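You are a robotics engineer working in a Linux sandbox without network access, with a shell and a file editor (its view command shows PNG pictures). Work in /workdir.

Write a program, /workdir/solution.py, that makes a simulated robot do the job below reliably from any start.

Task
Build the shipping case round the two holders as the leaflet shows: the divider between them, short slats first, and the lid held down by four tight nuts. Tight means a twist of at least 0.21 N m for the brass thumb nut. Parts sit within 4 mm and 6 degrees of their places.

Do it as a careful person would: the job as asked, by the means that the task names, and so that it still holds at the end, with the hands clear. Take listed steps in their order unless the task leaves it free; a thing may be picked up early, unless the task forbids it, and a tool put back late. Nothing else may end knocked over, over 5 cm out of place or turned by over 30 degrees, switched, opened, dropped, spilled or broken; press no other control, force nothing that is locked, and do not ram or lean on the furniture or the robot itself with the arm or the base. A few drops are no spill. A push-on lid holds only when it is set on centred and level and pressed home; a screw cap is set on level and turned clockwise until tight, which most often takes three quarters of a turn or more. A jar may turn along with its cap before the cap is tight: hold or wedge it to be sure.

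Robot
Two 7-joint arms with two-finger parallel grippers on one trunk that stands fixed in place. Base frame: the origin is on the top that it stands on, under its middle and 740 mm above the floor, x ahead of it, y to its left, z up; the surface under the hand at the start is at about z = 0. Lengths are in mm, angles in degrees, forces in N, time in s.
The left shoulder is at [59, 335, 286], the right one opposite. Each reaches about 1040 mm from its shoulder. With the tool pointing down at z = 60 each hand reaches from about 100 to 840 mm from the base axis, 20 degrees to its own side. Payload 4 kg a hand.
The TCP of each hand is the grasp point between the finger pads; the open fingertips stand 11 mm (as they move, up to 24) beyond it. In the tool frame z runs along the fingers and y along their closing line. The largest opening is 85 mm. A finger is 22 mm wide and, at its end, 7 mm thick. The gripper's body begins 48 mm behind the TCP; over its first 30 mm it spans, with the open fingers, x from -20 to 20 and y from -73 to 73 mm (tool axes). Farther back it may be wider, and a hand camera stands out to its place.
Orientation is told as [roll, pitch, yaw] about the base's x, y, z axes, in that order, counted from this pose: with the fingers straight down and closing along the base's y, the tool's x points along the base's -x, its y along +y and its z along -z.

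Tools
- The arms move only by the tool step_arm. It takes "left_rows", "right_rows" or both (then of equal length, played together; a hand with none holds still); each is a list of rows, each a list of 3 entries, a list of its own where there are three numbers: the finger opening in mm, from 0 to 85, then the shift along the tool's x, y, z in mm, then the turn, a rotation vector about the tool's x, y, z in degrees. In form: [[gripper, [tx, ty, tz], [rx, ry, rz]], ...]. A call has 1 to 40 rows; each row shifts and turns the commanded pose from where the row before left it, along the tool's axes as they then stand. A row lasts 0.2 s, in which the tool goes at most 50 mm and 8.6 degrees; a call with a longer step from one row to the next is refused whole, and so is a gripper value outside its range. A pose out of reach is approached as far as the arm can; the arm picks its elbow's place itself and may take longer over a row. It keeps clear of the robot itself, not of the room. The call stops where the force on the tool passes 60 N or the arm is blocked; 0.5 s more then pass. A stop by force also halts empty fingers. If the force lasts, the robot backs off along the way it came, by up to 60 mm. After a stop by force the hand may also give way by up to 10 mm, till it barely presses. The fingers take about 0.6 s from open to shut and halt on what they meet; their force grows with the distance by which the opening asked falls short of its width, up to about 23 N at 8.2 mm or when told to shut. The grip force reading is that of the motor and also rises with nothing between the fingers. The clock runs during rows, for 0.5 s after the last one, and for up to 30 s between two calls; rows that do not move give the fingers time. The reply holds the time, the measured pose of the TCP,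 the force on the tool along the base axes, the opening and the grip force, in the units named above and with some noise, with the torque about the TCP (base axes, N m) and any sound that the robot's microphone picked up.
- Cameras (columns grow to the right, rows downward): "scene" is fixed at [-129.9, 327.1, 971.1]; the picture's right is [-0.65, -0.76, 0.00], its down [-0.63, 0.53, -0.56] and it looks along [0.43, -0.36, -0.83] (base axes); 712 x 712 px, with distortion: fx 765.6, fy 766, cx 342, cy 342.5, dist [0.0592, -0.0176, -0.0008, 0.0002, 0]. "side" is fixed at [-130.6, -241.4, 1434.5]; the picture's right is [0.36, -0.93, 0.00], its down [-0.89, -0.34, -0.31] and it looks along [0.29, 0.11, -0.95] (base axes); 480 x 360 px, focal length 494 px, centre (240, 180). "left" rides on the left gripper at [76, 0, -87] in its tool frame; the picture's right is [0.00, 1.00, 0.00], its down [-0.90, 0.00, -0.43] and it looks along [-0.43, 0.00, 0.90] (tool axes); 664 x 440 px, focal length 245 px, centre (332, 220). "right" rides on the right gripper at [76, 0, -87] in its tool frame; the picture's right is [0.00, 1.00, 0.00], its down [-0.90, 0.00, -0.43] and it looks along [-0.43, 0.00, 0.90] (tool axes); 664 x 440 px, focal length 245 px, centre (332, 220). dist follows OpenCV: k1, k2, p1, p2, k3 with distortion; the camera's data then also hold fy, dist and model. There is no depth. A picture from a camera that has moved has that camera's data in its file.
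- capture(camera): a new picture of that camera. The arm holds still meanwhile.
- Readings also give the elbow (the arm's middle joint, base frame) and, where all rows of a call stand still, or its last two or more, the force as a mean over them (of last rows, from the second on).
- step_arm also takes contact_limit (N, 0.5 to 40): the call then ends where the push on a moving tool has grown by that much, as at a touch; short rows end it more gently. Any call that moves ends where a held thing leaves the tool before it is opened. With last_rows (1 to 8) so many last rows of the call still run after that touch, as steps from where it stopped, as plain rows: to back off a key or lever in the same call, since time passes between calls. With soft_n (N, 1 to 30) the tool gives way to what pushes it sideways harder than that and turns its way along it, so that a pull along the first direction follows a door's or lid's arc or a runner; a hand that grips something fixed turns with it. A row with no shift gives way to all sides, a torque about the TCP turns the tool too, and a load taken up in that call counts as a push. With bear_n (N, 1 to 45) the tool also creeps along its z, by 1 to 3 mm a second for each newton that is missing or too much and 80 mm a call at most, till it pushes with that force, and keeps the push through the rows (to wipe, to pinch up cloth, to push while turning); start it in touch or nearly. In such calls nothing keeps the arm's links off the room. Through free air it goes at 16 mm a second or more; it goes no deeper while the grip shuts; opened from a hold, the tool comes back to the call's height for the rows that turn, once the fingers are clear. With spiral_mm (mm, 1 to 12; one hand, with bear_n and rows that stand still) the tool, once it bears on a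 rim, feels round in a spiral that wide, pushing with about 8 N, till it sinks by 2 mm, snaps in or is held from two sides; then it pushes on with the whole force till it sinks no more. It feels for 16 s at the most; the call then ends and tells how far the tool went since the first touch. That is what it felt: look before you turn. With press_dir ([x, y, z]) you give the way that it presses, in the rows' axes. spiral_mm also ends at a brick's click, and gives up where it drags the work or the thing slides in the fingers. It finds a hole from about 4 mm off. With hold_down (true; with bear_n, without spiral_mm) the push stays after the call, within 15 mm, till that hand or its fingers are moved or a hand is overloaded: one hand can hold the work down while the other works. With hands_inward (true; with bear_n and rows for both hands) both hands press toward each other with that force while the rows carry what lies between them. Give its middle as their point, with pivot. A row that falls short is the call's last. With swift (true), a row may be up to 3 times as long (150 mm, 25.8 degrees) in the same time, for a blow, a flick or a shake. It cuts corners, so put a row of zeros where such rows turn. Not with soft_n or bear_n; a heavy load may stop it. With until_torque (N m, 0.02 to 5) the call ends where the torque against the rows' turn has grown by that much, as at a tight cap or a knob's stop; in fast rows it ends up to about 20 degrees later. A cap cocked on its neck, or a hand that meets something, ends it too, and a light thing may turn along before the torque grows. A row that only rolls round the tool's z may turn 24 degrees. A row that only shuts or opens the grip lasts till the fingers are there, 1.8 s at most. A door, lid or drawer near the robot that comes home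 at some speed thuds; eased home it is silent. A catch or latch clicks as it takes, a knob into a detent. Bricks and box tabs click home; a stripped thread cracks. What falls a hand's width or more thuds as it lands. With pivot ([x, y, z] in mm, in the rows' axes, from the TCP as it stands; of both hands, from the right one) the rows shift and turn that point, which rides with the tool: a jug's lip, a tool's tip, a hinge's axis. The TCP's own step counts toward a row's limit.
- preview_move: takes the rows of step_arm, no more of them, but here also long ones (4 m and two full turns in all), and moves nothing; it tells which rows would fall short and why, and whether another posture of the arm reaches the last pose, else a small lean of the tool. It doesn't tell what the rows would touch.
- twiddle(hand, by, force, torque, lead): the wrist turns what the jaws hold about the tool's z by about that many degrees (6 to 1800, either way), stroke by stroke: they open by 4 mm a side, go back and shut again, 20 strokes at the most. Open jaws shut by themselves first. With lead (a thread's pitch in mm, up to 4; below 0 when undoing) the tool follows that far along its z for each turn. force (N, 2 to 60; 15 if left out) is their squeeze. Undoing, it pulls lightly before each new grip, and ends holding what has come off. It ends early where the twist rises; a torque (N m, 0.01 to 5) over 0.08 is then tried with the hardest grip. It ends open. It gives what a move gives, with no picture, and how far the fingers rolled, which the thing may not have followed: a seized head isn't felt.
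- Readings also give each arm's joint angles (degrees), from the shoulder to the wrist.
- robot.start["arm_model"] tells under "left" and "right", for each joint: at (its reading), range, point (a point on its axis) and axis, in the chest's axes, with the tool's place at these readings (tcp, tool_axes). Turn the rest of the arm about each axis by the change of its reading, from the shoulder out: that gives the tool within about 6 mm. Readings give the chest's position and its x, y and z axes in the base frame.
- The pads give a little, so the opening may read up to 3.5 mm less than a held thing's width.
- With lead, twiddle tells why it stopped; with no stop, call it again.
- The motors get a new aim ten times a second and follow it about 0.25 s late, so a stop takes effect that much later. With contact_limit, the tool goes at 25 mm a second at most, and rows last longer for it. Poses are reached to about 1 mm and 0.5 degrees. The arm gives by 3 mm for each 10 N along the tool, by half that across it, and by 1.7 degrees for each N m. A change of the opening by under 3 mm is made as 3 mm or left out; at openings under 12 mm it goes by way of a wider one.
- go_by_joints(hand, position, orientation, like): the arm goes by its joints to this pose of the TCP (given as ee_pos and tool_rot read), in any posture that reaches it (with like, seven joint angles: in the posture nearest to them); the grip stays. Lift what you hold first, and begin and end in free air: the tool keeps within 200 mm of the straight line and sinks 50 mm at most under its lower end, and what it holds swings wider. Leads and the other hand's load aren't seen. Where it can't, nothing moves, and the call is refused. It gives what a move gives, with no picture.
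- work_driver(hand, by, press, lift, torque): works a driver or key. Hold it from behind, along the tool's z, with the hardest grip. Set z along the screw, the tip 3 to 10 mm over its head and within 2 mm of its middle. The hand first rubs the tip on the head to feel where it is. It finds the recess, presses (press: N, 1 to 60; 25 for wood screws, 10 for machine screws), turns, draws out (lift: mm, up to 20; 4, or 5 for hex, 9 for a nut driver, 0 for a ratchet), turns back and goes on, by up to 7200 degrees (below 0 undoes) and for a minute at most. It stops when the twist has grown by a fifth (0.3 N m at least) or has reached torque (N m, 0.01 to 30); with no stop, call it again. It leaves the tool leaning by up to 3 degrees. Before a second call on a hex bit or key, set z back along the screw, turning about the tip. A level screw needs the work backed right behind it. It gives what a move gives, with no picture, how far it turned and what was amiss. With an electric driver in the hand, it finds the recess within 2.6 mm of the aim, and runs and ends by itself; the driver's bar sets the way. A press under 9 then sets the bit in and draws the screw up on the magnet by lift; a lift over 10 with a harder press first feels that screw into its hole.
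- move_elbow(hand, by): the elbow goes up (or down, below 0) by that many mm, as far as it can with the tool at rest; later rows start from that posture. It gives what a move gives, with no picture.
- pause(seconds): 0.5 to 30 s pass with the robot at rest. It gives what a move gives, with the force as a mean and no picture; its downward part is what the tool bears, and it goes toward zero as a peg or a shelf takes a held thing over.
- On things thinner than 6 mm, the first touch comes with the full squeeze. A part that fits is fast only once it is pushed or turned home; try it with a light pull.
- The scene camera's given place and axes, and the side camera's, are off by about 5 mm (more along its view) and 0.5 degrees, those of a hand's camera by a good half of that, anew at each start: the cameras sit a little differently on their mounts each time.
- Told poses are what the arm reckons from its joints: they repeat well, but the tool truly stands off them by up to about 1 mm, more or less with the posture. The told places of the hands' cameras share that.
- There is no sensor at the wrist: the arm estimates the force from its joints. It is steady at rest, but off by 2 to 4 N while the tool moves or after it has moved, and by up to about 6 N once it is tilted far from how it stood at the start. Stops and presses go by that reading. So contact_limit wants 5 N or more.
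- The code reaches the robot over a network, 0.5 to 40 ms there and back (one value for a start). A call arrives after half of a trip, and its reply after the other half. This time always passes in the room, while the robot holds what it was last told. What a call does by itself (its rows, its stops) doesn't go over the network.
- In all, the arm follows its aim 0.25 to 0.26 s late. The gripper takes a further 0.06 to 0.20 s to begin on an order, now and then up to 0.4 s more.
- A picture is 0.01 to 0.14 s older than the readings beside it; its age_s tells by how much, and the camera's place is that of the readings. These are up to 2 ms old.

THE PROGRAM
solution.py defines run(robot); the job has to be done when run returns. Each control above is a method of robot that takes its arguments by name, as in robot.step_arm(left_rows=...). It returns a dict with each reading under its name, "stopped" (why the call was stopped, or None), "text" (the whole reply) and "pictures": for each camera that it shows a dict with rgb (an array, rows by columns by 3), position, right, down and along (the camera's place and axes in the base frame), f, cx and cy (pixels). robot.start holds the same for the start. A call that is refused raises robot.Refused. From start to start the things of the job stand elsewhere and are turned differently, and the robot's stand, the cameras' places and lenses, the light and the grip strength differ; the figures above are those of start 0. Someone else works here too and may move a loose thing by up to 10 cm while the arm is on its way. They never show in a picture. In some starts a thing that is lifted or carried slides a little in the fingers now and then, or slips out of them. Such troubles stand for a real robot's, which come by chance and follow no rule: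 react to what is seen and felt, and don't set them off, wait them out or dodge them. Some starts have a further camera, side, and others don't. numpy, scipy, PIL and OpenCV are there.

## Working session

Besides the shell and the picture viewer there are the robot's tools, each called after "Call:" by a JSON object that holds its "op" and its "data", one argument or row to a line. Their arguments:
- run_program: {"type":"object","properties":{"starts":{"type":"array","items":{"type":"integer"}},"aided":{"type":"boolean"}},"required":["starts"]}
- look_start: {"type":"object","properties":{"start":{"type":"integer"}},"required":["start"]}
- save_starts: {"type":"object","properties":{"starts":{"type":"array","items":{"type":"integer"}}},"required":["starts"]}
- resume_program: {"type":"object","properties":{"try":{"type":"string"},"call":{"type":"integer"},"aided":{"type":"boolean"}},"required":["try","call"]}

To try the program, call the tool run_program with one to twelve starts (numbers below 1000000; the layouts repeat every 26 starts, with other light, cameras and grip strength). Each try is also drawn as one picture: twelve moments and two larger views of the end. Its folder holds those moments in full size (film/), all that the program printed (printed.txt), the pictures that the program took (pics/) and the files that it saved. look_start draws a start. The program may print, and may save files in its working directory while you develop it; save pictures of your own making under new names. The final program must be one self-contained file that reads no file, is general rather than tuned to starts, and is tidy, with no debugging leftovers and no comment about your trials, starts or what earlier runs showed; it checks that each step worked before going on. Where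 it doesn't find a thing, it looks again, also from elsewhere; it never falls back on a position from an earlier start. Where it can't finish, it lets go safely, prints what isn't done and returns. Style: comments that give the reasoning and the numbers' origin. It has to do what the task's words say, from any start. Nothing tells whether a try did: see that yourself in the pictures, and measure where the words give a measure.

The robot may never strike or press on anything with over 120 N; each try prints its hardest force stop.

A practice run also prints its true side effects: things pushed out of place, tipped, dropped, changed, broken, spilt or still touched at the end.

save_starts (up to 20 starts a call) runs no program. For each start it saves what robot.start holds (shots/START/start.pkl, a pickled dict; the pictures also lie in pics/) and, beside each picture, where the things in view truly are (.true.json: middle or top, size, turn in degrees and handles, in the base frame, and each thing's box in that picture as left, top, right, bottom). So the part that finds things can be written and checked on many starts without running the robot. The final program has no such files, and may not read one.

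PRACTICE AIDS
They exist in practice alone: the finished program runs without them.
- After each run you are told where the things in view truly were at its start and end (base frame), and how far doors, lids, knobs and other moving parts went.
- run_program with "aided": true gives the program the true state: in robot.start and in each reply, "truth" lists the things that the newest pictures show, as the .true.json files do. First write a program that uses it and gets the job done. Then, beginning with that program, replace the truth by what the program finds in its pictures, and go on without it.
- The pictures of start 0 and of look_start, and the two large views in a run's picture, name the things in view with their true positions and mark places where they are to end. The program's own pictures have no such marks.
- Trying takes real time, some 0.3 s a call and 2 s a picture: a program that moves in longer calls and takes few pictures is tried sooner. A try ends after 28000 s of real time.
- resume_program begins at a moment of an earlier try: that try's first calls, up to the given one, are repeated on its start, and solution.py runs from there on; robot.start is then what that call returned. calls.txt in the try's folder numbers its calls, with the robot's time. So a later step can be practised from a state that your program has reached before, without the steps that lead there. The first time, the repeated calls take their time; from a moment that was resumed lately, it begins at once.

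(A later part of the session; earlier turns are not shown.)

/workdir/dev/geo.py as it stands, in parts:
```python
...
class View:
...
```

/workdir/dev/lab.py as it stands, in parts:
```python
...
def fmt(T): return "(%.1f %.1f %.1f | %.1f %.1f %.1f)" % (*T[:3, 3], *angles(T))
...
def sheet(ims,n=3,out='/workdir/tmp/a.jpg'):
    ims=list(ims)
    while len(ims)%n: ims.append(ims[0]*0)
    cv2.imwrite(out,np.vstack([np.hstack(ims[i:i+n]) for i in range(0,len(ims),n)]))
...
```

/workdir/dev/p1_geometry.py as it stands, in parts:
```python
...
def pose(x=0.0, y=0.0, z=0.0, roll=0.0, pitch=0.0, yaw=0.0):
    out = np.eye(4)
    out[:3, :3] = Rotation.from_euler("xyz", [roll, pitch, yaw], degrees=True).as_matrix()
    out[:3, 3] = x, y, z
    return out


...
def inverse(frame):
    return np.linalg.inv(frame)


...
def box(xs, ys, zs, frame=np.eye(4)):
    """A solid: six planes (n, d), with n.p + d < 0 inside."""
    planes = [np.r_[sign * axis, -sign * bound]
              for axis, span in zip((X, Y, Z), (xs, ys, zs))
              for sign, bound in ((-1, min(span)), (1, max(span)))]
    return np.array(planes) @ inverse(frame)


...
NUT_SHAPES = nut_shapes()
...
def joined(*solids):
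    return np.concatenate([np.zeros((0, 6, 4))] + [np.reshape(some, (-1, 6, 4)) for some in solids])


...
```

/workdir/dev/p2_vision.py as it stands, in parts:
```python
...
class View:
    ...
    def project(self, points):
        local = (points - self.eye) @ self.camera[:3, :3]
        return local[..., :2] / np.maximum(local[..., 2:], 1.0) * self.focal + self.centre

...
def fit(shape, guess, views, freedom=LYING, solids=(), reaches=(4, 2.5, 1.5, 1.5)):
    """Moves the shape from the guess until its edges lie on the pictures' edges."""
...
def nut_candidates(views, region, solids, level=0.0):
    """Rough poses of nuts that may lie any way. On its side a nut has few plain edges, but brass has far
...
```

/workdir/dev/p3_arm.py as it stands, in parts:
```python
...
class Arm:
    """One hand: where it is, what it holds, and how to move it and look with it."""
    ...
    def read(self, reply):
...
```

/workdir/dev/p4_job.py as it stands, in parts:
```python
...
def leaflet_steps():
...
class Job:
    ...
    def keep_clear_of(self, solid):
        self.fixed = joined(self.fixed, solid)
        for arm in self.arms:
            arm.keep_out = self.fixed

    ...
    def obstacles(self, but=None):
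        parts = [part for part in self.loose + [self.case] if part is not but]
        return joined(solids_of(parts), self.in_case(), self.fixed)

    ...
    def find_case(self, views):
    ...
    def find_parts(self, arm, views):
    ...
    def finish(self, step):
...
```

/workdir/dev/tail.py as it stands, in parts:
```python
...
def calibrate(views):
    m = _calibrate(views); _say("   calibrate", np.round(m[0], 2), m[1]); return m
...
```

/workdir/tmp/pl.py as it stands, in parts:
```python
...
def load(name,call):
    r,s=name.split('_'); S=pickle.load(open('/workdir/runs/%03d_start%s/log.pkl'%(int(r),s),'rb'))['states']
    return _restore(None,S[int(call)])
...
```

```bash
cd /workdir && cat dev/p1_geometry.py; cat dev/tail.py; cat dev/build.py
```

```text
"""Builds the shipping case: divider, two holders, twelve slats, lid and four thumb nuts.

All seeing is done with the hand cameras. Their mounts are calibrated first; after that every
part is found by laying its known edges over the pictures, on the table before it is gripped
and again in the fingers before it is set down. Lengths are in mm, angles in degrees; a pose
is a 4 x 4 matrix.
"""
import collections
import contextlib
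import copy
import functools
import itertools

import cv2
import numpy as np
from scipy import ndimage
from scipy.spatial.transform import Rotation

# Sizes of the parts, triangulated from close pictures. The case's frame lies on the table
# under the middle of its floor, with x along the short side and y along the long one.
ROD_X, ROD_Y, ROD_TOP, ROD_RADIUS = 62.0, 103.0, 199.0, 4.0
PLATE_X, PLATE_Y = 77.0, 118.0          # half sizes of the floor and of the lid
FLOOR_TOP, RAIL_TOP, BLOCK_TOP = 12.0, 34.0, 36.0
SLAT_WIDTH, SLAT_HEIGHT, HOLE_RADIUS = 18.0, 27.0, 5.1
LID_THICKNESS, HANDLE_TOP = 8.0, 34.0
LID_SEAT = FLOOR_TOP + 6 * SLAT_HEIGHT
NUT_RADIUS, NUT_HEIGHT, THREAD_PITCH = 13.0, 15.0, 1.25
NUT_SEAT = LID_SEAT + LID_THICKNESS
THREAD_TOP = 190.0                      # a nut slides over the rod's plain tip down to here
HOLDER_Y = 47.0                         # middles of the blocks that the holders go over
HOLDER_HEIGHT, HOLDER_TAPER = 158.0, 3.8
DIVIDER_HEIGHT, STAND_BOTTOM = 140.0, 6.0
TABLE_Y = 580.0                         # the table is 1200 wide, and the case stands within 20 of its middle
RODS = [np.array([sx * ROD_X, sy * ROD_Y]) for sy in (-1, 1) for sx in (1, -1)]

X, Y, Z = np.eye(3)
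GRAZING = 0.06                          # the sine of the flattest angle at which a face still shows


# ---------------------------------------------------------------- poses and solids

def pose(x=0.0, y=0.0, z=0.0, roll=0.0, pitch=0.0, yaw=0.0):
    out = np.eye(4)
    out[:3, :3] = Rotation.from_euler("xyz", [roll, pitch, yaw], degrees=True).as_matrix()
    out[:3, 3] = x, y, z
    return out


def twist(step):
    """The pose of a shift and a rotation vector."""
    out = pose(*step[:3])
    out[:3, :3] = Rotation.from_rotvec(step[3:], degrees=True).as_matrix()
    return out


def untwist(frame):
    return np.r_[frame[:3, 3], Rotation.from_matrix(frame[:3, :3]).as_rotvec(degrees=True)]


def angles(frame):
    """Roll, pitch and yaw of a pose."""
    return Rotation.from_matrix(frame[:3, :3]).as_euler("xyz", degrees=True)


def shifted(frame, shift):
    """The pose moved along the base's axes."""
    return pose(*shift) @ frame


def inverse(frame):
    return np.linalg.inv(frame)


def carry(frame, points):
    return np.asarray(points, float) @ frame[:3, :3].T + frame[:3, 3]


def unit(vectors):
    vectors = np.asarray(vectors, float)
    return vectors / (np.linalg.norm(vectors, axis=-1, keepdims=True) + 1e-12)


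def apart(a, b):
    """Level distance between two poses."""
    return float(np.linalg.norm(a[:2, 3] - b[:2, 3]))


def differ(a, b):
    """Whether two poses are more than 4 mm or 4 degrees apart."""
    return np.abs(untwist(inverse(a) @ b)).max() > 4


def box(xs, ys, zs, frame=np.eye(4)):
    """A solid: six planes (n, d), with n.p + d < 0 inside."""
    planes = [np.r_[sign * axis, -sign * bound]
              for axis, span in zip((X, Y, Z), (xs, ys, zs))
              for sign, bound in ((-1, min(span)), (1, max(span)))]
    return np.array(planes) @ inverse(frame)


def moved(solids, frame):
    return np.reshape(solids, (-1, 6, 4)) @ inverse(frame)


def clearance(points, solids):
    """How far the points stay outside the solids (never more than the true distance)."""
    if len(solids) == 0:
        return np.inf
    depth = solids[:, :, :3] @ np.reshape(points, (-1, 3)).T + solids[:, :, 3:]
    return float(depth.max(axis=1).min())


def hidden(points, eye, solids, margin=1.0):
    """For each point: does the sight line from the eye pass through a solid before it?"""
    if len(solids) == 0:
        return np.zeros(len(points), bool)
    at_eye = (solids[:, :, :3] @ eye + solids[:, :, 3] - margin)[:, :, None]
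    slope = solids[:, :, :3] @ (points - eye).T
    cut = -at_eye / np.where(np.abs(slope) < 1e-9, 1e-9, slope)
    enter = np.where(slope < 0, cut, 0.0).max(axis=1)
    leave = np.where(slope >= 0, cut, np.inf).min(axis=1)
    before = 1.0 - 4.0 / np.linalg.norm(points - eye, axis=1)
    return (enter < np.minimum(leave, before)).any(axis=0)


# ---------------------------------------------------------------- the gripper's shape

def finger_joint(opening):
    """(y, z) in the tool frame of the pin that carries a finger. It swings on a 57.5 mm link,
    which gives the stated 11 to 24 mm by which the tips stand beyond the TCP."""
    y = 7.5 + opening / 2
    return y, -77.5 + np.sqrt(57.5 ** 2 - (y - 13.2) ** 2)


def tip_reach(opening):
    return finger_joint(opening)[1] + 44.5


def gripper_pieces(opening):
    """The gripper as boxes (x span, y span, z span, frame) in the tool frame."""
    y, z = finger_joint(opening)
    crank = np.radians(33.3) - np.arcsin((y - 13.2) / 57.5)
    elbow = (30.6 + 31.7 * np.cos(crank), -83.5 + 31.7 * np.sin(crank))
    links = [((13.2, -77.5), (y, z), 19.5, 6.0), (elbow, (y + 18, z - 6.5), 13.5, 6.0),
             ((y + 18, z - 6.5), (y, z), 11.0, 6.0), ((y + 3, z), (y - 2, z + 26), 11.0, 5.0)]
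    pieces = []
    for side in (pose(), pose(yaw=180)):
        pieces.append(((-11, 11), (opening / 2, opening / 2 + 7), (z + 5, z + 44.5), side))
        for (y0, z0), (y1, z1), half_x, half in links:
            along = pose(0, y0, z0, roll=np.degrees(np.arctan2(y0 - y1, z1 - z0)))
            length = np.hypot(y1 - y0, z1 - z0)
            pieces.append(((-half_x, half_x), (-half, half), (-half, length + 2), side @ along))
    pieces.append(((-38, 38), (-38, 38), (-150, -64), pose()))      # the palm
    return pieces


CAMERA_AND_WRIST = [((58, 96), (-22, 22), (-115, -78), pose()), ((-48, 85), (-48, 48), (-350, -135), pose())]


@functools.cache
def hand_solids(opening):
    return np.array([box(*piece) for piece in gripper_pieces(opening) + CAMERA_AND_WRIST])


@functools.cache
def hand_points(opening):
    """Points all over the hand, for testing how near it comes to things."""
    clouds = []
    for *spans, frame in gripper_pieces(opening) + CAMERA_AND_WRIST:
        ticks = [np.linspace(a, b, int(np.clip(abs(b - a) // 9 + 2, 3, 6))) for a, b in spans]
        clouds.append(carry(frame, list(itertools.product(*ticks))))
    return np.vstack(clouds)


# ---------------------------------------------------------------- the parts' shapes

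def edge(a, b, faces, count=None, drop=(0, 0, 0), radius=0.0):
    """Sample points of a straight edge, as rows of: point, direction, the normals of the two
    faces that meet there, the way across the second face, and a radius for the flank of a rod.
    The edge shows where either normal reaches GRAZING toward the eye; so a shortened normal
    asks for a squarer view of its face."""
    a, b = np.array(a, float), np.array(b, float)
    length = np.linalg.norm(b - a)
    count = count or int(np.clip(length // 6, 2, 30))
    inset = min(0.3, 3.0 / length)
    return [np.r_[a + (b - a) * t, unit(b - a), faces[0], faces[1], drop, radius]
            for t in np.linspace(inset, 1 - inset, count)]


def ring(x, y, z, radius, count=16, normal=Z, rim=False):
    """The edge of a hole in a level face; or a disc's rim, which also shows from the disc's side."""
    turns = np.linspace(0, 2 * np.pi, count, endpoint=False)
    return [np.r_[x + radius * c, y + radius * s, z, -s, c, 0, normal, (c, s, 0) if rim else normal, 0, 0, 0, 0]
            for c, s in zip(np.cos(turns), np.sin(turns))]


def placed(rows, frame):
    return [np.r_[carry(frame, row[:3]), np.ravel(row[3:15].reshape(4, 3) @ frame[:3, :3].T), row[15]] for row in rows]


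def top_face(xs, ys, z, height, ends=None):
    """The four upper edges of a block."""
    down = (0, 0, -height)
    rows = []
    for x, out in zip(sorted(xs), (-X, X)):
        rows += edge((x, ys[0], z), (x, ys[1], z), (Z, out), ends, down)
    for y, out in zip(sorted(ys), (-Y, Y)):
        rows += edge((xs[0], y, z), (xs[1], y, z), (Z, out), None, down)
    return rows


class Shape:
    """A kind of part. Its origin is the middle of its underside and the fingers close along its y.

    groups: sets of edges, each of which has to show; least: the share of them that the pictures have
    to bear out; solids: the room it fills; inner: points on its material; feet: the points that have
    to find their seat; width: the least that the fingers span; rest: the origin's height on the table;
    period: the turn after which it looks the same.

    For a part that has fallen, spines: one of each kind of its long edges; holds: frames at which
    the fingers can close along y, each with the width there; flip: how it can be turned over
    and still be the same."""

    def __init__(self, name, groups, least=0.0, solids=(), inner=(), feet=(), width=0.0, rest=0.0, period=180,
                 spines=(), holds=(), flip=np.eye(4)):
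        self.name, self.least, self.width, self.rest, self.period = name, least, width, rest, period
        self.edges = np.array([np.r_[row, k] for k, rows in enumerate(groups) for row in rows])
        self.solids, self.inner, self.feet = np.array(solids), np.array(inner, float), np.array(feet, float)
        self.spines, self.holds, self.flip = np.array(spines, float), holds, flip


def slat_shape(name, span):
    """The holes lie at x = +-span, 15 mm from the ends. A face's outline counts where the face is
    seen at 14 degrees or more, its holes from 42 degrees on."""
    x, y, z = span + 15, SLAT_WIDTH / 2, SLAT_HEIGHT / 2
    flanks, ends, holes = [], {-1: [], 1: []}, {-1: [], 1: []}
    for roll, side in itertools.product((0, 90, 180, 270), (-1, 1)):
        face, (half, out) = pose(z=z, roll=roll), (z, y) if roll % 180 else (y, z)
        flanks += placed(edge((-x, side * half, out), (x, side * half, out), (Z / 4, side * Y / 20),
                              None, -2 * out * Z), face)
        ends[side] += placed(edge((side * x, -half, out), (side * x, half, out), (Z / 4, side * X / 20),
                                  4, -2 * out * Z), face)
        if roll % 180 == 0:
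            holes[side] += placed(ring(side * span, 0, out, HOLE_RADIUS, 12, Z / 11), face)
    holds = [(pose(along, 0, z, roll=roll), width) for along in np.linspace(-span, span, int(span // 10) + 1)
             for roll, width in ((0, SLAT_WIDTH), (90, SLAT_HEIGHT))]
    return Shape(name, [flanks, *ends.values(), *holes.values()], 0.7, [box((-x, x), (-y, y), (0, 2 * z))],
                 [(along, 0, z) for along in np.linspace(12 - span, span - 12, 9)], [(span, 0, 0), (-span, 0, 0)],
                 SLAT_WIDTH, spines=[((-x, y, 0), (x, y, 0))], holds=holds, flip=pose(z=2 * z, roll=180))


def lid_shape():
    """The long side and the handle run along x."""
    xs, ys, top = (-PLATE_Y, PLATE_Y), (-PLATE_X, PLATE_X), LID_THICKNESS
    groups = [top_face(xs, ys, top, top), [row for y, x in RODS for row in ring(x, y, top, HOLE_RADIUS, 20)]]
    solids = [box(xs, ys, (0, top)), box((-50, 50), (-9, 9), (top, HANDLE_TOP))]
    return Shape("lid", groups, 0.65, solids, [(x, y, top) for x in (-85, 85) for y in (-66, 0, 66)],
                 [(x, y, 0) for y, x in RODS], 18.0, spines=[[(x, y, top) for x in xs] for y in ys],
                 holds=[(pose(x, 0, HANDLE_TOP - 12), 18.0) for x in (-38, 38)])


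def case_shape():
    floor, rods = top_face((-PLATE_X, PLATE_X), (-PLATE_Y, PLATE_Y), FLOOR_TOP, FLOOR_TOP), []
    solids = [box((-PLATE_X, PLATE_X), (-PLATE_Y, PLATE_Y), (0, FLOOR_TOP))]
    for side in (-1, 1):                # a rail beside the divider's slot, and the block for a holder
        rail = (5.8 * side, 12.0 * side)
        floor += [row for y in rail for row in edge((-40, y, RAIL_TOP), (40, y, RAIL_TOP), (Z, Z), 8)]
        solids.append(box((-40, 40), rail, (0, RAIL_TOP)))
        solids.append(box((-23, 23), (-19, 19), (0, BLOCK_TOP), pose(y=HOLDER_Y * side)))
    for x, y in RODS:
        for side in (-1, 1):            # the tips are sampled densely: under the lid nothing else shows
            rods += edge((x, y, 30), (x, y, NUT_SEAT), (Z, Z), 28, radius=side * ROD_RADIUS)
            rods += edge((x, y, NUT_SEAT + 3), (x, y, ROD_TOP), (Z, Z), 6, radius=side * ROD_RADIUS)
        rods += ring(x, y, ROD_TOP, ROD_RADIUS - 1, 12)
        solids.append(box((x - 4, x + 4), (y - 4, y + 4), (0, ROD_TOP)))
    return Shape("case", [floor, rods], 0.4, solids, [(x, y, FLOOR_TOP) for x in (-55, 55) for y in (-70, 0, 70)])


def holder_shape():
    """An open tube of four 7 mm boards with notched ends; it widens upward. The wide boards face y."""
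    def on_wide(x, z, depth=0.0):
        return x, 29.9 + 0.065 * z - depth, z

    def on_narrow(y, z, depth=0.0):
        return 33.4 + 0.0886 * z - depth, y, z

    wide_top = [(-47.7, 157.7), (-41.5, 157.7), (-26.9, 144.6), (26.9, 144.6), (41.5, 157.7), (47.7, 157.7)]
    narrow_top = [(-28.4, 156.5), (-17.3, 146.5), (17.3, 146.5), (28.4, 156.5)]
    wide_foot = [(-29, 0), (-16.3, 13.2), (16.3, 13.2), (29, 0)]
    narrow_foot = [(-19, 4), (-9.5, 14), (9.5, 14), (19, 4)]
    groups, solids, inner = [], [], []
    for turn in (pose(), pose(yaw=180)):
        wide, narrow, end = carry(turn, unit([(0, 1, -0.065), (1, 0, -0.089), (-1, 0, -0.081)]))
        lines = [([on_board(*point, depth) for point in top], (Z, Z if depth else out)) for depth in (0, 6.8)
                 for on_board, top, out in ((on_wide, wide_top, wide), (on_narrow, narrow_top, narrow))]
        lines += [([on_wide(-35, 0), on_wide(*wide_top[0])], (wide, end)),
                  ([on_wide(35, 0), on_wide(*wide_top[-1])], (wide, narrow)),
                  ([on_wide(*point) for point in wide_foot], (wide, wide)),
                  ([on_narrow(*point) for point in narrow_foot], (narrow, narrow))]
        groups.append([row for line, faces in lines for a, b in itertools.pairwise(carry(turn, line))
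                       for row in edge(a, b, faces, int(min(np.linalg.norm(b - a) // 5 + 1, 12)))])
        for side in (-1, 1):
            inner += list(carry(turn, [on_wide(20 * side, 144.6, 3.4), on_narrow(10 * side, 146.5, 3.4)]))
        for low, high, half in ((0, 75, 38), (75, 145, 44)):
            solids.append(box((-half, half), (-7, 0), (low, high), turn @ pose(y=29.9, roll=-HOLDER_TAPER)))
            solids.append(box((-7, 0), (6 - half, half - 6), (low, high), turn @ pose(x=33.4, pitch=5)))
        solids += [box((34 * x, 48 * x), (25, 40), (144, HOLDER_HEIGHT), turn) for x in (-1, 1)]
    # It can be taken round the outside where it is narrow enough, clear of the hand holes at half height.
    holds = [(pose(z=z), 2 * on_wide(0, z)[1]) for z in (25, 40, 55, 120)]
    holds += [(pose(z=z, yaw=90), 2 * on_narrow(0, z)[0]) for z in (25, 40, 55)]
    feet = [(x, y, 0) for x in (-27, 27) for y in (-22, 22)]
    corners = [(on_wide(-35, 0), on_wide(*wide_top[0])), (on_wide(35, 0), on_wide(*wide_top[-1]))]
    return Shape("holder", groups, 0.55, solids, inner, feet, 7.5, spines=corners, holds=holds)


def divider_shape():
    top = DIVIDER_HEIGHT
    edges = top_face((-50, 50), (-3, 3), top, top, ends=2)
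    for sx, sy in itertools.product((-1, 1), repeat=2):
        edges += edge((50 * sx, 3 * sy, 0), (50 * sx, 3 * sy, top), (sx * X, sy * Y), 12)
        edges += edge((50 * sx, 3 * sy, 0), (0, 3 * sy, 0), (-Z, sy * Y / 11), 5)       # it shows only if it lies
    return Shape("divider", [edges], 0.65, [box((-50, 50), (-3, 3), (0, top))],
                 [(x, 0, z) for x in (-42, 0, 42) for z in (60, 100, top)],
                 [(-40, 0, 0), (40, 0, 0)], 6.0, rest=STAND_BOTTOM, spines=[((50, 3, 0), (50, 3, top))],
                 holds=[(pose(x, 0, z), 6.0) for x in (-38, 0, 38) for z in (12, 70, top - 12)],
                 flip=pose(z=top, roll=180))


def nut_shapes():
    """A knurled disc on a collar of 18 by 5 mm, in each of NUT_LIES with the edges that then show well."""
    def lying(lie, groups, least, face, period, width=2 * NUT_RADIUS, holds=()):
        solids = [box((-12, 12), (-12, 12), (0, NUT_HEIGHT), lie)]
        inner = carry(lie, [row[:3] for row in ring(0, 0, face, 8.5, 6)])
        return Shape("nut", [placed(rows, lie) for rows in groups], least, solids, inner, [(0, 0, 0)], width,
                     period=period, holds=holds)

    top_hole, bottom_hole = ring(0, 0, NUT_HEIGHT, 4.1, 16), ring(0, 0, 0, 5.1, 16, -Z)
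    rims = (ring(0, 0, NUT_HEIGHT, 13.3, 24, rim=True) + ring(0, 0, 5, 13.3, 24, -Z, True)
            + ring(0, 0, 0, 9, 12, -Z, True) + ring(0, 0, NUT_HEIGHT, 4.1, 12) + ring(0, 0, 0, 5.1, 12, -Z))
    for side in (-1, 1):
        rims += edge((0, 0, 5), (0, 0, NUT_HEIGHT), (Z, Z), 3, radius=side * 13.3)
    across_or_along = [(pose(z=NUT_RADIUS), 2 * NUT_RADIUS), (pose(-2.5, 0, NUT_RADIUS, yaw=90), NUT_HEIGHT)]
    return [lying(NUT_LIES[0], [ring(0, 0, NUT_HEIGHT, NUT_RADIUS, 32), top_hole], 0.6, NUT_HEIGHT, 0),
            lying(NUT_LIES[1], [rims], 0.4, 10, 360, NUT_HEIGHT, across_or_along),
            lying(NUT_LIES[2], [ring(0, 0, 5, 13.3, 32, -Z) + bottom_hole], 0.6, 5, 0)]


def leaflet_shape():
    """An A3 sheet on a board that faces -x: its sides and its foot, and the printed frame 10 mm inside."""
    lines = [[(0, -y, 290), (0, -y, z), (0, y, z), (0, y, 290)] for y, z in ((210, 0), (200, 10))]
    edges = [row for line in lines for a, b in itertools.pairwise(line) for row in edge(a, b, (-X, -X))]
    return Shape("leaflet", [edges], solids=[box((-1, 5), (-214, 214), (-5, 310))])


# The ways a nut can rest, each a quarter turn from the last: upright, on its side and upside down
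NUT_LIES = [pose(), pose(-10, 0, NUT_RADIUS, pitch=90), pose(z=NUT_HEIGHT, pitch=180)]
NUT_SHAPES = nut_shapes()
NUT, SHORT, LONG = NUT_SHAPES[0], slat_shape("short slat", ROD_X), slat_shape("long slat", ROD_Y)
LID, CASE, HOLDER, DIVIDER, LEAFLET = lid_shape(), case_shape(), holder_shape(), divider_shape(), leaflet_shape()


class Part:
    """A shape at a pose. support is the share of its edges that the pictures bore out; it is astray
    if it doesn't stand on the table as it was laid out."""

    def __init__(self, shape, frame, support=1.0, astray=False):
        self.shape, self.pose, self.support, self.astray = shape, frame, support, astray

    def solids(self):
        return moved(self.shape.solids, self.pose)

    def resting(self):
        """Its pose set flat on the table, if that is how it stands, so that a fit's small errors
        don't add up from look to look."""
        x, y, _ = carry(self.pose, self.shape.edges[:, :3].mean(axis=0) * Z)
        return self.pose if self.astray else pose(x, y, self.shape.rest, yaw=angles(self.pose)[2])


def joined(*solids):
    return np.concatenate([np.zeros((0, 6, 4))] + [np.reshape(some, (-1, 6, 4)) for some in solids])


def solids_of(parts):
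    return joined(*(part.solids() for part in parts))




# ================================================================ debugging (dev builds only)
import pickle, time, traceback, os, base64
_LOG = open("log.txt", "w"); _FITS = []; _VIEWS = []; _T0 = time.time()
_SHAPES = {s.name: s for s in globals().values() if isinstance(s, Shape)}
_SHAPES.update(nut1=NUT_SHAPES[1], nut2=NUT_SHAPES[2]); _KEY = {id(s): k for k, s in _SHAPES.items()}
def _nm(s): return _KEY.get(id(s), s.name)
def _say(*a):
    print(*a, file=_LOG); _LOG.flush()
def _fmt(T, tool=False):
    return "(%.1f %.1f %.1f | %.1f %.1f %.1f)" % (*T[:3, 3], *angles(T @ DOWN if tool else T))

class _Proxy:
    def __init__(s, robot, n):
        s._r, s.n, s.start, s.Refused, s.t = robot, n, robot.start, robot.Refused, 0
    def __getattr__(s, name):
        def call(**kw):
            s.n += 1; t0 = time.time()
            try: out = getattr(s._r, name)(**kw)
            except s.Refused as e: _say("#%d REFUSED %s" % (s.n, name), str(e)[:300]); raise
            if name in ("capture", "pause"): return out
            if name == "preview_move": _say("#%d preview" % s.n, out["text"][:600]); return out
            h = kw.get("hand") or ("left" if "left_rows" in kw else "right")
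            s.t = out["time"]
            extra = [l for l in out["text"].split("\n") if l.startswith("heard") or (name != "step_arm" and not l.startswith(("left", "right", "chest", "time")))]
            _say("#%d t%.1f r%.1f %s %s" % (s.n, s.t, time.time() - t0, name, h), {k: (len(v) if k.endswith("rows") else np.round(v, 1).tolist() if isinstance(v, list) else v) for k, v in kw.items() if k != "hand"}, out[h + "_ee_pos"], out[h + "_tool_rot"],
                 "F", out[h + "_ft_force"], "M", out[h + "_moment"], "w", out[h + "_grip_width"], "g%.0f" % out[h + "_gripper_force"], "q", np.round(out[h + "_joint angles"]).astype(int).tolist(), (out["stopped"] or "")[:150], extra or "")
            return out
        return call

_look = Arm.look
def _look2(self):
    v = _look(self); v.id = self.robot.n
    _VIEWS.append(dict(id=v.id, hand=self.name, told=v.told, holder=self.holder, mount=self.mount.copy(), opening=v.opening, load=v.load))
    return v
Arm.look = _look2
_fit = fit; _quiet = [0]; _steady = [0]
def fit(shape, guess, views, *a, **k):
    p = _fit(shape, guess, views, *a, **k)
    if not _quiet[0] and shape.name != "hole":
        inh = bool(np.allclose(views[0].tool, np.eye(4)))
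        if inh and a[0] is STEADY: _steady[0] = len(_FITS)
        _FITS.append(dict(shape=_nm(shape), guess=guess, pose=p.pose, support=p.support, views=[v.id for v in views], in_hand=inh, a=a, k=k))
        if not (inh and a[0] is SLID and not np.allclose(guess, _FITS[_steady[0]]["guess"])): _say("   fit%d" % (len(_FITS) - 1), _nm(shape), "hand" if inh else "", [v.id for v in views], _fmt(p.pose), "moved", np.round(untwist(inverse(guess) @ p.pose), 1).tolist(), "s%.2f" % p.support)
    return p
_detect = detect
def detect(shape, *a, **k):
    _quiet[0] += 1; t = time.time()
    try: ps = _detect(shape, *a, **k)
    finally: _quiet[0] -= 1
    _say("   detect", shape[0].shape.name if shape else "nothing", "%.1fs" % (time.time() - t), *[_nm(p.shape)[3:4].strip("rgdi") + _fmt(p.pose) + "s%.2f" % p.support for p in ps])
    return ps
_detect_astray = detect_astray
def detect_astray(shape, *a, **k):
    _quiet[0] += 1; t = time.time()
    try: ps = _detect_astray(shape, *a, **k)
    finally: _quiet[0] -= 1
    _say("   astray", shape.name, "%.1fs" % (time.time() - t), *[_fmt(p.pose) + "s%.2f" % p.support for p in ps])
    return ps
_plan = Job.plan
def _plan2(self, step):
    t = time.time(); p = _plan(self, step)
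    _say("   plan %.1fs cost %.1f" % (time.time() - t, p.cost), p.arm.name, _nm(p.part.shape), "ASTRAY" if p.part.astray else "", _fmt(p.part.pose), "tool", _fmt(p.part.pose @ p.grasp, True), "w%.0f o%.0f" % (p.width, p.opening),
         "MEET " + _fmt(p.meeting[0], True) + _fmt(p.meeting[0] @ inverse(p.grasp if p.settled is None else p.settled) @ p.meeting[1], True) if p.meeting else "",
         "" if p.settled is None else "PRY", "" if p.shove is None else "SHOVE %s" % p.shove.round())
    return p
Job.plan = _plan2
_in_place = Job.in_place
def _in_place2(self, step, views, *a):
    _quiet[0] += len(views) > 1
    try: r = _in_place(self, step, views, *a)
    finally: _quiet[0] -= len(views) > 1
    if len(views) > 1: _say("   in_place", step.shape.name, r)
    return r
Job.in_place = _in_place2
_calibrate = calibrate
def calibrate(views):
    m = _calibrate(views); _say("   calibrate", np.round(m[0], 2), m[1]); return m
_find_case = Job.find_case
def _find_case2(self, views):
    _quiet[0] += 1
    try: _find_case(self, views)
    finally: _quiet[0] -= 1
    _say("   case", _fmt(self.case.pose), "s%.2f" % self.case.support)
Job.find_case = _find_case2
_misfit = Job.misfit
def _misfit2(self, *a):
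    m = _misfit(self, *a); _say("   misfit %.2f" % m[0], np.round(m[1], 1)); return m
Job.misfit = _misfit2
_ll = Job.locate_load
def _ll2(self, arm):
    v = _ll(arm)
    if not np.allclose(arm.load.pose, _FITS[_steady[0]]["pose"]): _say("   SLID to", _fmt(arm.load.pose), "s%.2f" % arm.load.support)
    return v
Job.locate_load = _ll2
_tinit = Trouble.__init__
def _tinit2(self, *a):
    _tinit(self, *a); _say("!! TROUBLE", *a)
Trouble.__init__ = _tinit2

def _pp(p): return p and (p.shape.name, p.pose, p.support)
def _up(p): return p and Part(_SHAPES[p[0]], p[1], p[2])
class _P(pickle.Pickler):
    def persistent_id(s, o):
        if isinstance(o, Shape): return "S" + _nm(o)
        if isinstance(o, _Proxy): return "robot"
    def reducer_override(s, o):
        if type(o).__name__ in ("Job", "Arm", "Part", "Step", "Tightening") and not isinstance(o, type): return (dict, (), None, None, iter([("__c", type(o).__name__), *[kv for kv in vars(o).items() if kv[0] != "mishaps"]]))
        return NotImplemented
def _dump(job):
    import io; f = io.BytesIO(); _P(f).dump(job); return f.getvalue()
def _restore(robot, data):
    import io
    class U(pickle.Unpickler):
        def persistent_load(s, k): return robot if k == "robot" else _SHAPES[k[1:]]
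    memo = {}
    def build(o):
        if isinstance(o, list): return [build(x) for x in o]
        if isinstance(o, dict) and "__c" in o:
            if id(o) not in memo:
                c = globals()[o["__c"]]; memo[id(o)] = n = c.__new__(c); vars(n).update({k: build(v) for k, v in o.items() if k != "__c"})
            return memo[id(o)]
        return o
    raw = U(io.BytesIO(data)).load(); job = build(raw); job.setbacks = 0
    if robot:
        job.mishaps = (Trouble, robot.Refused)
        for arm in job.arms: arm.read(robot.start)
    return job
_STATES = {}
def _mark(job, what):
    n = job.arms[0].robot.n; _STATES[n] = _dump(job)
    _say("== call %d real %.0fs:" % (n, time.time() - _T0), what)
def _marked(name):
    f = getattr(Job, name)
    def g(self, *a, **k):
        _mark(self, "%s, %d steps left, next %s" % (name, len(self.steps), getattr(self.steps[0].shape, "name", "tighten") if self.steps else "")); return f(self, *a, **k)
    setattr(Job, name, g)
for _n in ("put_in", "survey", "insert", "tighten", "hand_over"):
    if hasattr(Job, _n): _marked(_n)

_RESUME = None
def experiment(job): job.run()
#EXPERIMENT
def run(robot):
    job = None
    try:
        if _RESUME:
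            n, d = pickle.loads(base64.b64decode(_RESUME)); proxy = _Proxy(robot, n); job = _restore(proxy, d)
        else:
            proxy = _Proxy(robot, 0); job = Job(proxy)
        experiment(job)
    except Exception:
        traceback.print_exc(); _say(traceback.format_exc())
    finally:
        if job: _mark(job, "end")
        pickle.dump(dict(fits=_FITS, views=_VIEWS, states=_STATES), open("log.pkl", "wb"))
        print("end: real %.0f s, robot %.0f s, %d calls, %d steps left" % (time.time() - _T0, proxy.t, proxy.n, len(job.steps)))
"""build.py [final | debug [RUN CALL] [exp=FILE]]"""
import sys, pickle, base64, glob
d='/workdir/dev/'
src=''.join(open(d+f).read() for f in ('p1_geometry.py','p2_vision.py','p3_arm.py','p4_job.py'))
args=[a for a in sys.argv[1:] if '=' not in a]; opts=dict(a.split('=') for a in sys.argv[1:] if '=' in a)
if args and args[0]=='debug':
    tail=open(d+'tail.py').read()
    if len(args)>2:
        S=pickle.load(open(glob.glob('/workdir/runs/%03d_start%s/log.pkl'%(int(args[1].partition('_')[0]),args[1].partition('_')[2] or '*'))[0],'rb'))['states']; n=int(args[2])
        tail=tail.replace('_RESUME = None','_RESUME = %r'%base64.b64encode(pickle.dumps((n,S[n]))))
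    if 'exp' in opts: tail=tail.replace('#EXPERIMENT',''.join(open(d+f).read() for f in opts['exp'].split(',')))
    src+=tail
open('/workdir/solution.py','w').write(src)
compile(src,'solution.py','exec'); print(len(src.split('\n')),'lines')
```

```bash
cd /workdir && cat runs/046_start142/pics/978_left.json; echo; ls runs/046_start142/pics | sort -n | head -40 | tr '\n' ' '; cat tmp/pl.py; cat dev/dropper.py; cat dev/e10.py; ls dev
```

```text
{"position": [358.5, 472.4, 381.3], "right": [-0.1745, 0.9847, -0.0039], "down": [0.9846, 0.1746, 0.0104], "along": [0.011, -0.002, -0.9999], "f": 245.0, "cx": 332.0, "cy": 220.0, "age_s": 0.037}
000_left.json 000_left.png 000_right.json 000_right.png 000_scene.json 000_scene.png 000_side.json 000_side.png 009_right.json 009_right.png 012_right.json 012_right.png 016_right.json 016_right.png 019_right.json 019_right.png 023_right.json 023_right.png 027_right.json 027_right.png 032_left.json 032_left.png 036_left.json 036_left.png 040_left.json 040_left.png 043_left.json 043_left.png 047_left.json 047_left.png 051_left.json 051_left.png 055_left.json 055_left.png 058_left.json 058_left.png 062_left.json 062_left.png 066_left.json 066_left.png """pl.py RUN_START CALL|last : plan offline from a saved state"""
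import os,sys,glob
src=''.join(open('/workdir/dev/'+f).read() for f in ('p1_geometry.py','p2_vision.py','p3_arm.py','p4_job.py','tail.py'))
os.chdir('/workdir/tmp'); exec(src)
_say=print
def load(name,call):
    r,s=name.split('_'); S=pickle.load(open('/workdir/runs/%03d_start%s/log.pkl'%(int(r),s),'rb'))['states']
    return _restore(None,S[int(call)])
if __name__=='__main__':
    job=load(sys.argv[1],sys.argv[2]); job.tried=[]
    step=job.steps[0]; parts=job.lying(step.shape)
    for name,ps in (('pry',job.prying_plans(step,parts) if step.shape is DIVIDER else []),('shove',job.shoving_plans(parts) if step.shape in (SHORT,LONG) else [])):
        t=time.time(); ps=sorted(ps,key=lambda p:p.cost); print(name,len(ps),'%.1fs'%(time.time()-t)); seen=[]
        for p in ps:
            k=_fmt(p.part.resting()@p.grasp,True)
            if k in seen: continue
            seen.append(k)
            if len(seen)<9: print('  %.1f'%p.cost,p.arm.name,k,'w%.0f o%d'%(p.width,p.opening),'meet' if p.meeting else '',p.shove if p.shove is None else p.shove.round())
    job.plan(step)
# practice only: lets go of the load at a chosen row of a carry, as a slip would
_rng = np.random.default_rng(0); _drop = dict(rows=None, n=0)
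def DROP(shape, n): return None
_pick = Job.pick
def _pick2(self, plan):
    part = plan.part; _drop["n"] += 1; _drop["rows"] = DROP(part.shape, _drop["n"])
    if _drop["rows"] is not None: _say("~~ will drop", part.shape.name, "after rows", _drop["rows"])
    return _pick(self, plan)
Job.pick = _pick2
_send = Arm.send
def _send2(self, rows, **options):
    k = _drop["rows"]
    if self.load is None or k is None: return _send(self, rows, **options)
    if len(rows) > 36: return _send2(self, rows[:36], **options) or _send2(self, rows[36:], **options)
    if k >= len(rows):
        _drop["rows"] -= len(rows); return _send(self, rows, **options)
    _drop["rows"] = None; w = self.load.shape.width + 7
    _say("~~ dropping near", _fmt(functools.reduce(np.matmul, (twist(np.r_[s, t]) for _, s, t in rows[:k + 1]), self.tool), True))
    self.read(self.robot.step_arm(**{self.name + "_rows": rows[:k] + [[w, *r[1:]] for r in rows[k:k + 3]] + [[w, [0, 0, 0], [0, 0, 0]]]}))
    return _send(self, [[0.0, [0, 0, 0], [0, 0, 0]]])
Arm.send = _send2
def _seed(job):
    global _rng
    _rng = np.random.default_rng(int(abs(job.arms[0].robot.start["right_ee_pos"][0]) * 1000 + abs(job.arms[0].robot.start["left_ee_pos"][1]) * 10))
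def DROP(shape, n): return int(_rng.choice([2, 3, 4, 5, 7, 8, 9, 10, 12, 14])) if n == 1 else None
def experiment(job):
    _seed(job)
    while len(job.steps) == 24 and job.setbacks < 4: job.attempt()
    job.clear_hands()
base.py
build.py
cal1.py
cal2.py
dropper.py
e1.py
e10.py
e11.py
e12.py
e13.py
e13b.py
e2.py
e3.py
e4.py
e5.py
e6.py
e7.py
e8.py
e9.py
ed.py
fallen.py
geo.py
he0.pkl
lab.py
ld0.py
lg
meas.py
meas2.py
mont.py
new1.py
nonuts.py
p1_geometry.py
p2_vision.py
p3_arm.py
p4_job.py
t1.py
t10.py
t2.py
t3.py
t4.py
t5.py
t6.py
t7.py
t8.py
t9.py
tail.py
```

```bash
cd /workdir && cat > dev/raw.py <<'E'
"""views from a final-build run's pictures: R=Raw('046_start142'); R.view(978)"""
exec(open('/workdir/dev/lab.py').read().split("if __name__")[0])
import os
class Raw:
    def __init__(s,name):
        s.dir='/workdir/runs/'+name+'/pics/'
        s.files={int(f.split('_')[0]):f[:-4] for f in os.listdir(s.dir) if f.endswith('.png') and not f.startswith('000')}
        s.ids=sorted(s.files)
        s.holder=pose(76,0,-87); s.holder[:3,:3]=Rotation.from_matrix(np.array([[0,1,0],[-.9026,0,-.4305],[-.4305,0,.9026]]).T).as_matrix()
        s.mounts={}
        for h in ('left','right'):
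            s.mounts[h]=np.zeros(6)
            s.mounts[h],n=calibrate([s.view(i) for i in [i for i in s.ids if h in s.files[i]][:6]])
    def view(s,i,opening=85):
        f=s.dir+s.files[i]; pic=json.load(open(f+'.json')); pic['rgb']=cv2.imread(f+'.png')[...,::-1]
        v=View(pic,s.holder,s.mounts[s.files[i].split('_')[1]],opening); v.id=i; v.rgb=pic['rgb']; return v
def fake_job(n_done):
    job=Job.__new__(Job); job.steps=leaflet_steps(); job.case=None; job.built=[]; job.tight=[]; job.loose=[]; job.fixed=joined(); job.arms=[]
    job.tried=[]; job.setbacks=0; job.awaited=None
    for name,side in (('right',-1),('left',1)):
        a=Arm.__new__(Arm); a.name,a.side=name,side; a.shoulder=np.array([59.,335*side,286]); a.calibrated=True; a.load=None; a.opening=85; job.arms.append(a)
    for x, y, _ in [arm.shoulder for arm in job.arms] + [(0, 0, 0)]:
        job.keep_clear_of(box((x - 50, x + 50), (y - 50, y + 50), (0, 340)))
    job.keep_clear_of(box((670, 900), (-1000, 1000), (0, 1000)))
    for st in job.steps[:n_done]: job.finish(st)
    return job
E
cat > tmp/a142.py <<'E'
exec(open('/workdir/dev/raw.py').read())
R=Raw('046_start142'); print(R.mounts)
job=fake_job(22)
vs=[R.view(i) for i in R.ids if 978<=i<=1012]
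job.find_case(vs); print(fmt(job.case.pose),job.case.support)
job.find_parts(job.arms[1],vs)
for p in job.loose: print(NUT_SHAPES.index(p.shape),fmt(p.pose),p.support, fmt(inverse(job.case.pose)@p.pose))
g=nut_candidates(vs,(110,660,-100,690),joined())
print(sorted({tuple(p.pose[:2,3]) for p in g}))
fits=[fit(q.shape,q.pose,vs,solids=job.obstacles(),reaches=(4,4,2.5,1.5,1.5)) for q in g]
fits.sort(key=lambda p:-p.support)
for p in fits[:6]: print(NUT_SHAPES.index(p.shape),fmt(p.pose),p.support, fmt(inverse(job.case.pose)@p.pose))
c=fits[0].pose[:3,3]+(0,0,12)
ims=[]
for v in vs:
    q=v.project(c); z=8
    M=np.array([[z,0,200-z*q[0]],[0,z,200-z*q[1]]]); ims.append(cv2.warpAffine(np.ascontiguousarray(v.rgb[...,::-1]),M,(400,400),flags=cv2.INTER_CUBIC))
sheet(ims,4)
E
python3 tmp/a142.py
```

```text
{'left': array([-1.46,  1.98,  2.52, -0.01,  0.29, -0.03]), 'right': array([ 2.77, -1.92, -1.67, -0.08,  0.36,  0.07])}
(479.2 -213.0 0.2 | 0.0 -0.1 40.2) 0.4226190476190476
1 (360.8 -257.9 -0.0 | 0.0 -0.0 -169.5) 0.972972972972973 (-119.4 42.2 -0.1 | 0.1 -0.1 150.2)
[(np.float64(442.0), np.float64(128.0))]
0 (441.5 129.8 1.1 | -0.0 -0.0 0.0) 0.3678373382624769 (192.7 286.1 0.5 | -0.1 0.0 -40.2)
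1 (442.6 130.0 -0.5 | -0.0 0.0 129.1) 0.35798319327731093 (193.6 285.5 -1.1 | 0.1 0.0 88.8)
1 (442.5 130.0 -0.1 | 0.0 -0.0 -50.2) 0.3575757575757576 (193.6 285.5 -0.7 | -0.1 -0.0 -90.4)
1 (441.0 127.2 1.0 | 0.0 0.0 -93.7) 0.3446676970633694 (190.6 284.4 0.5 | -0.0 -0.0 -134.0)
2 (441.8 129.5 4.0 | -0.0 -0.0 0.0) 0.34306569343065696 (192.7 285.6 3.4 | -0.1 0.0 -40.2)
1 (440.2 129.1 0.6 | 0.0 0.0 48.8) 0.330804248861912 (191.2 286.3 -0.0 | -0.0 0.1 8.5)
```

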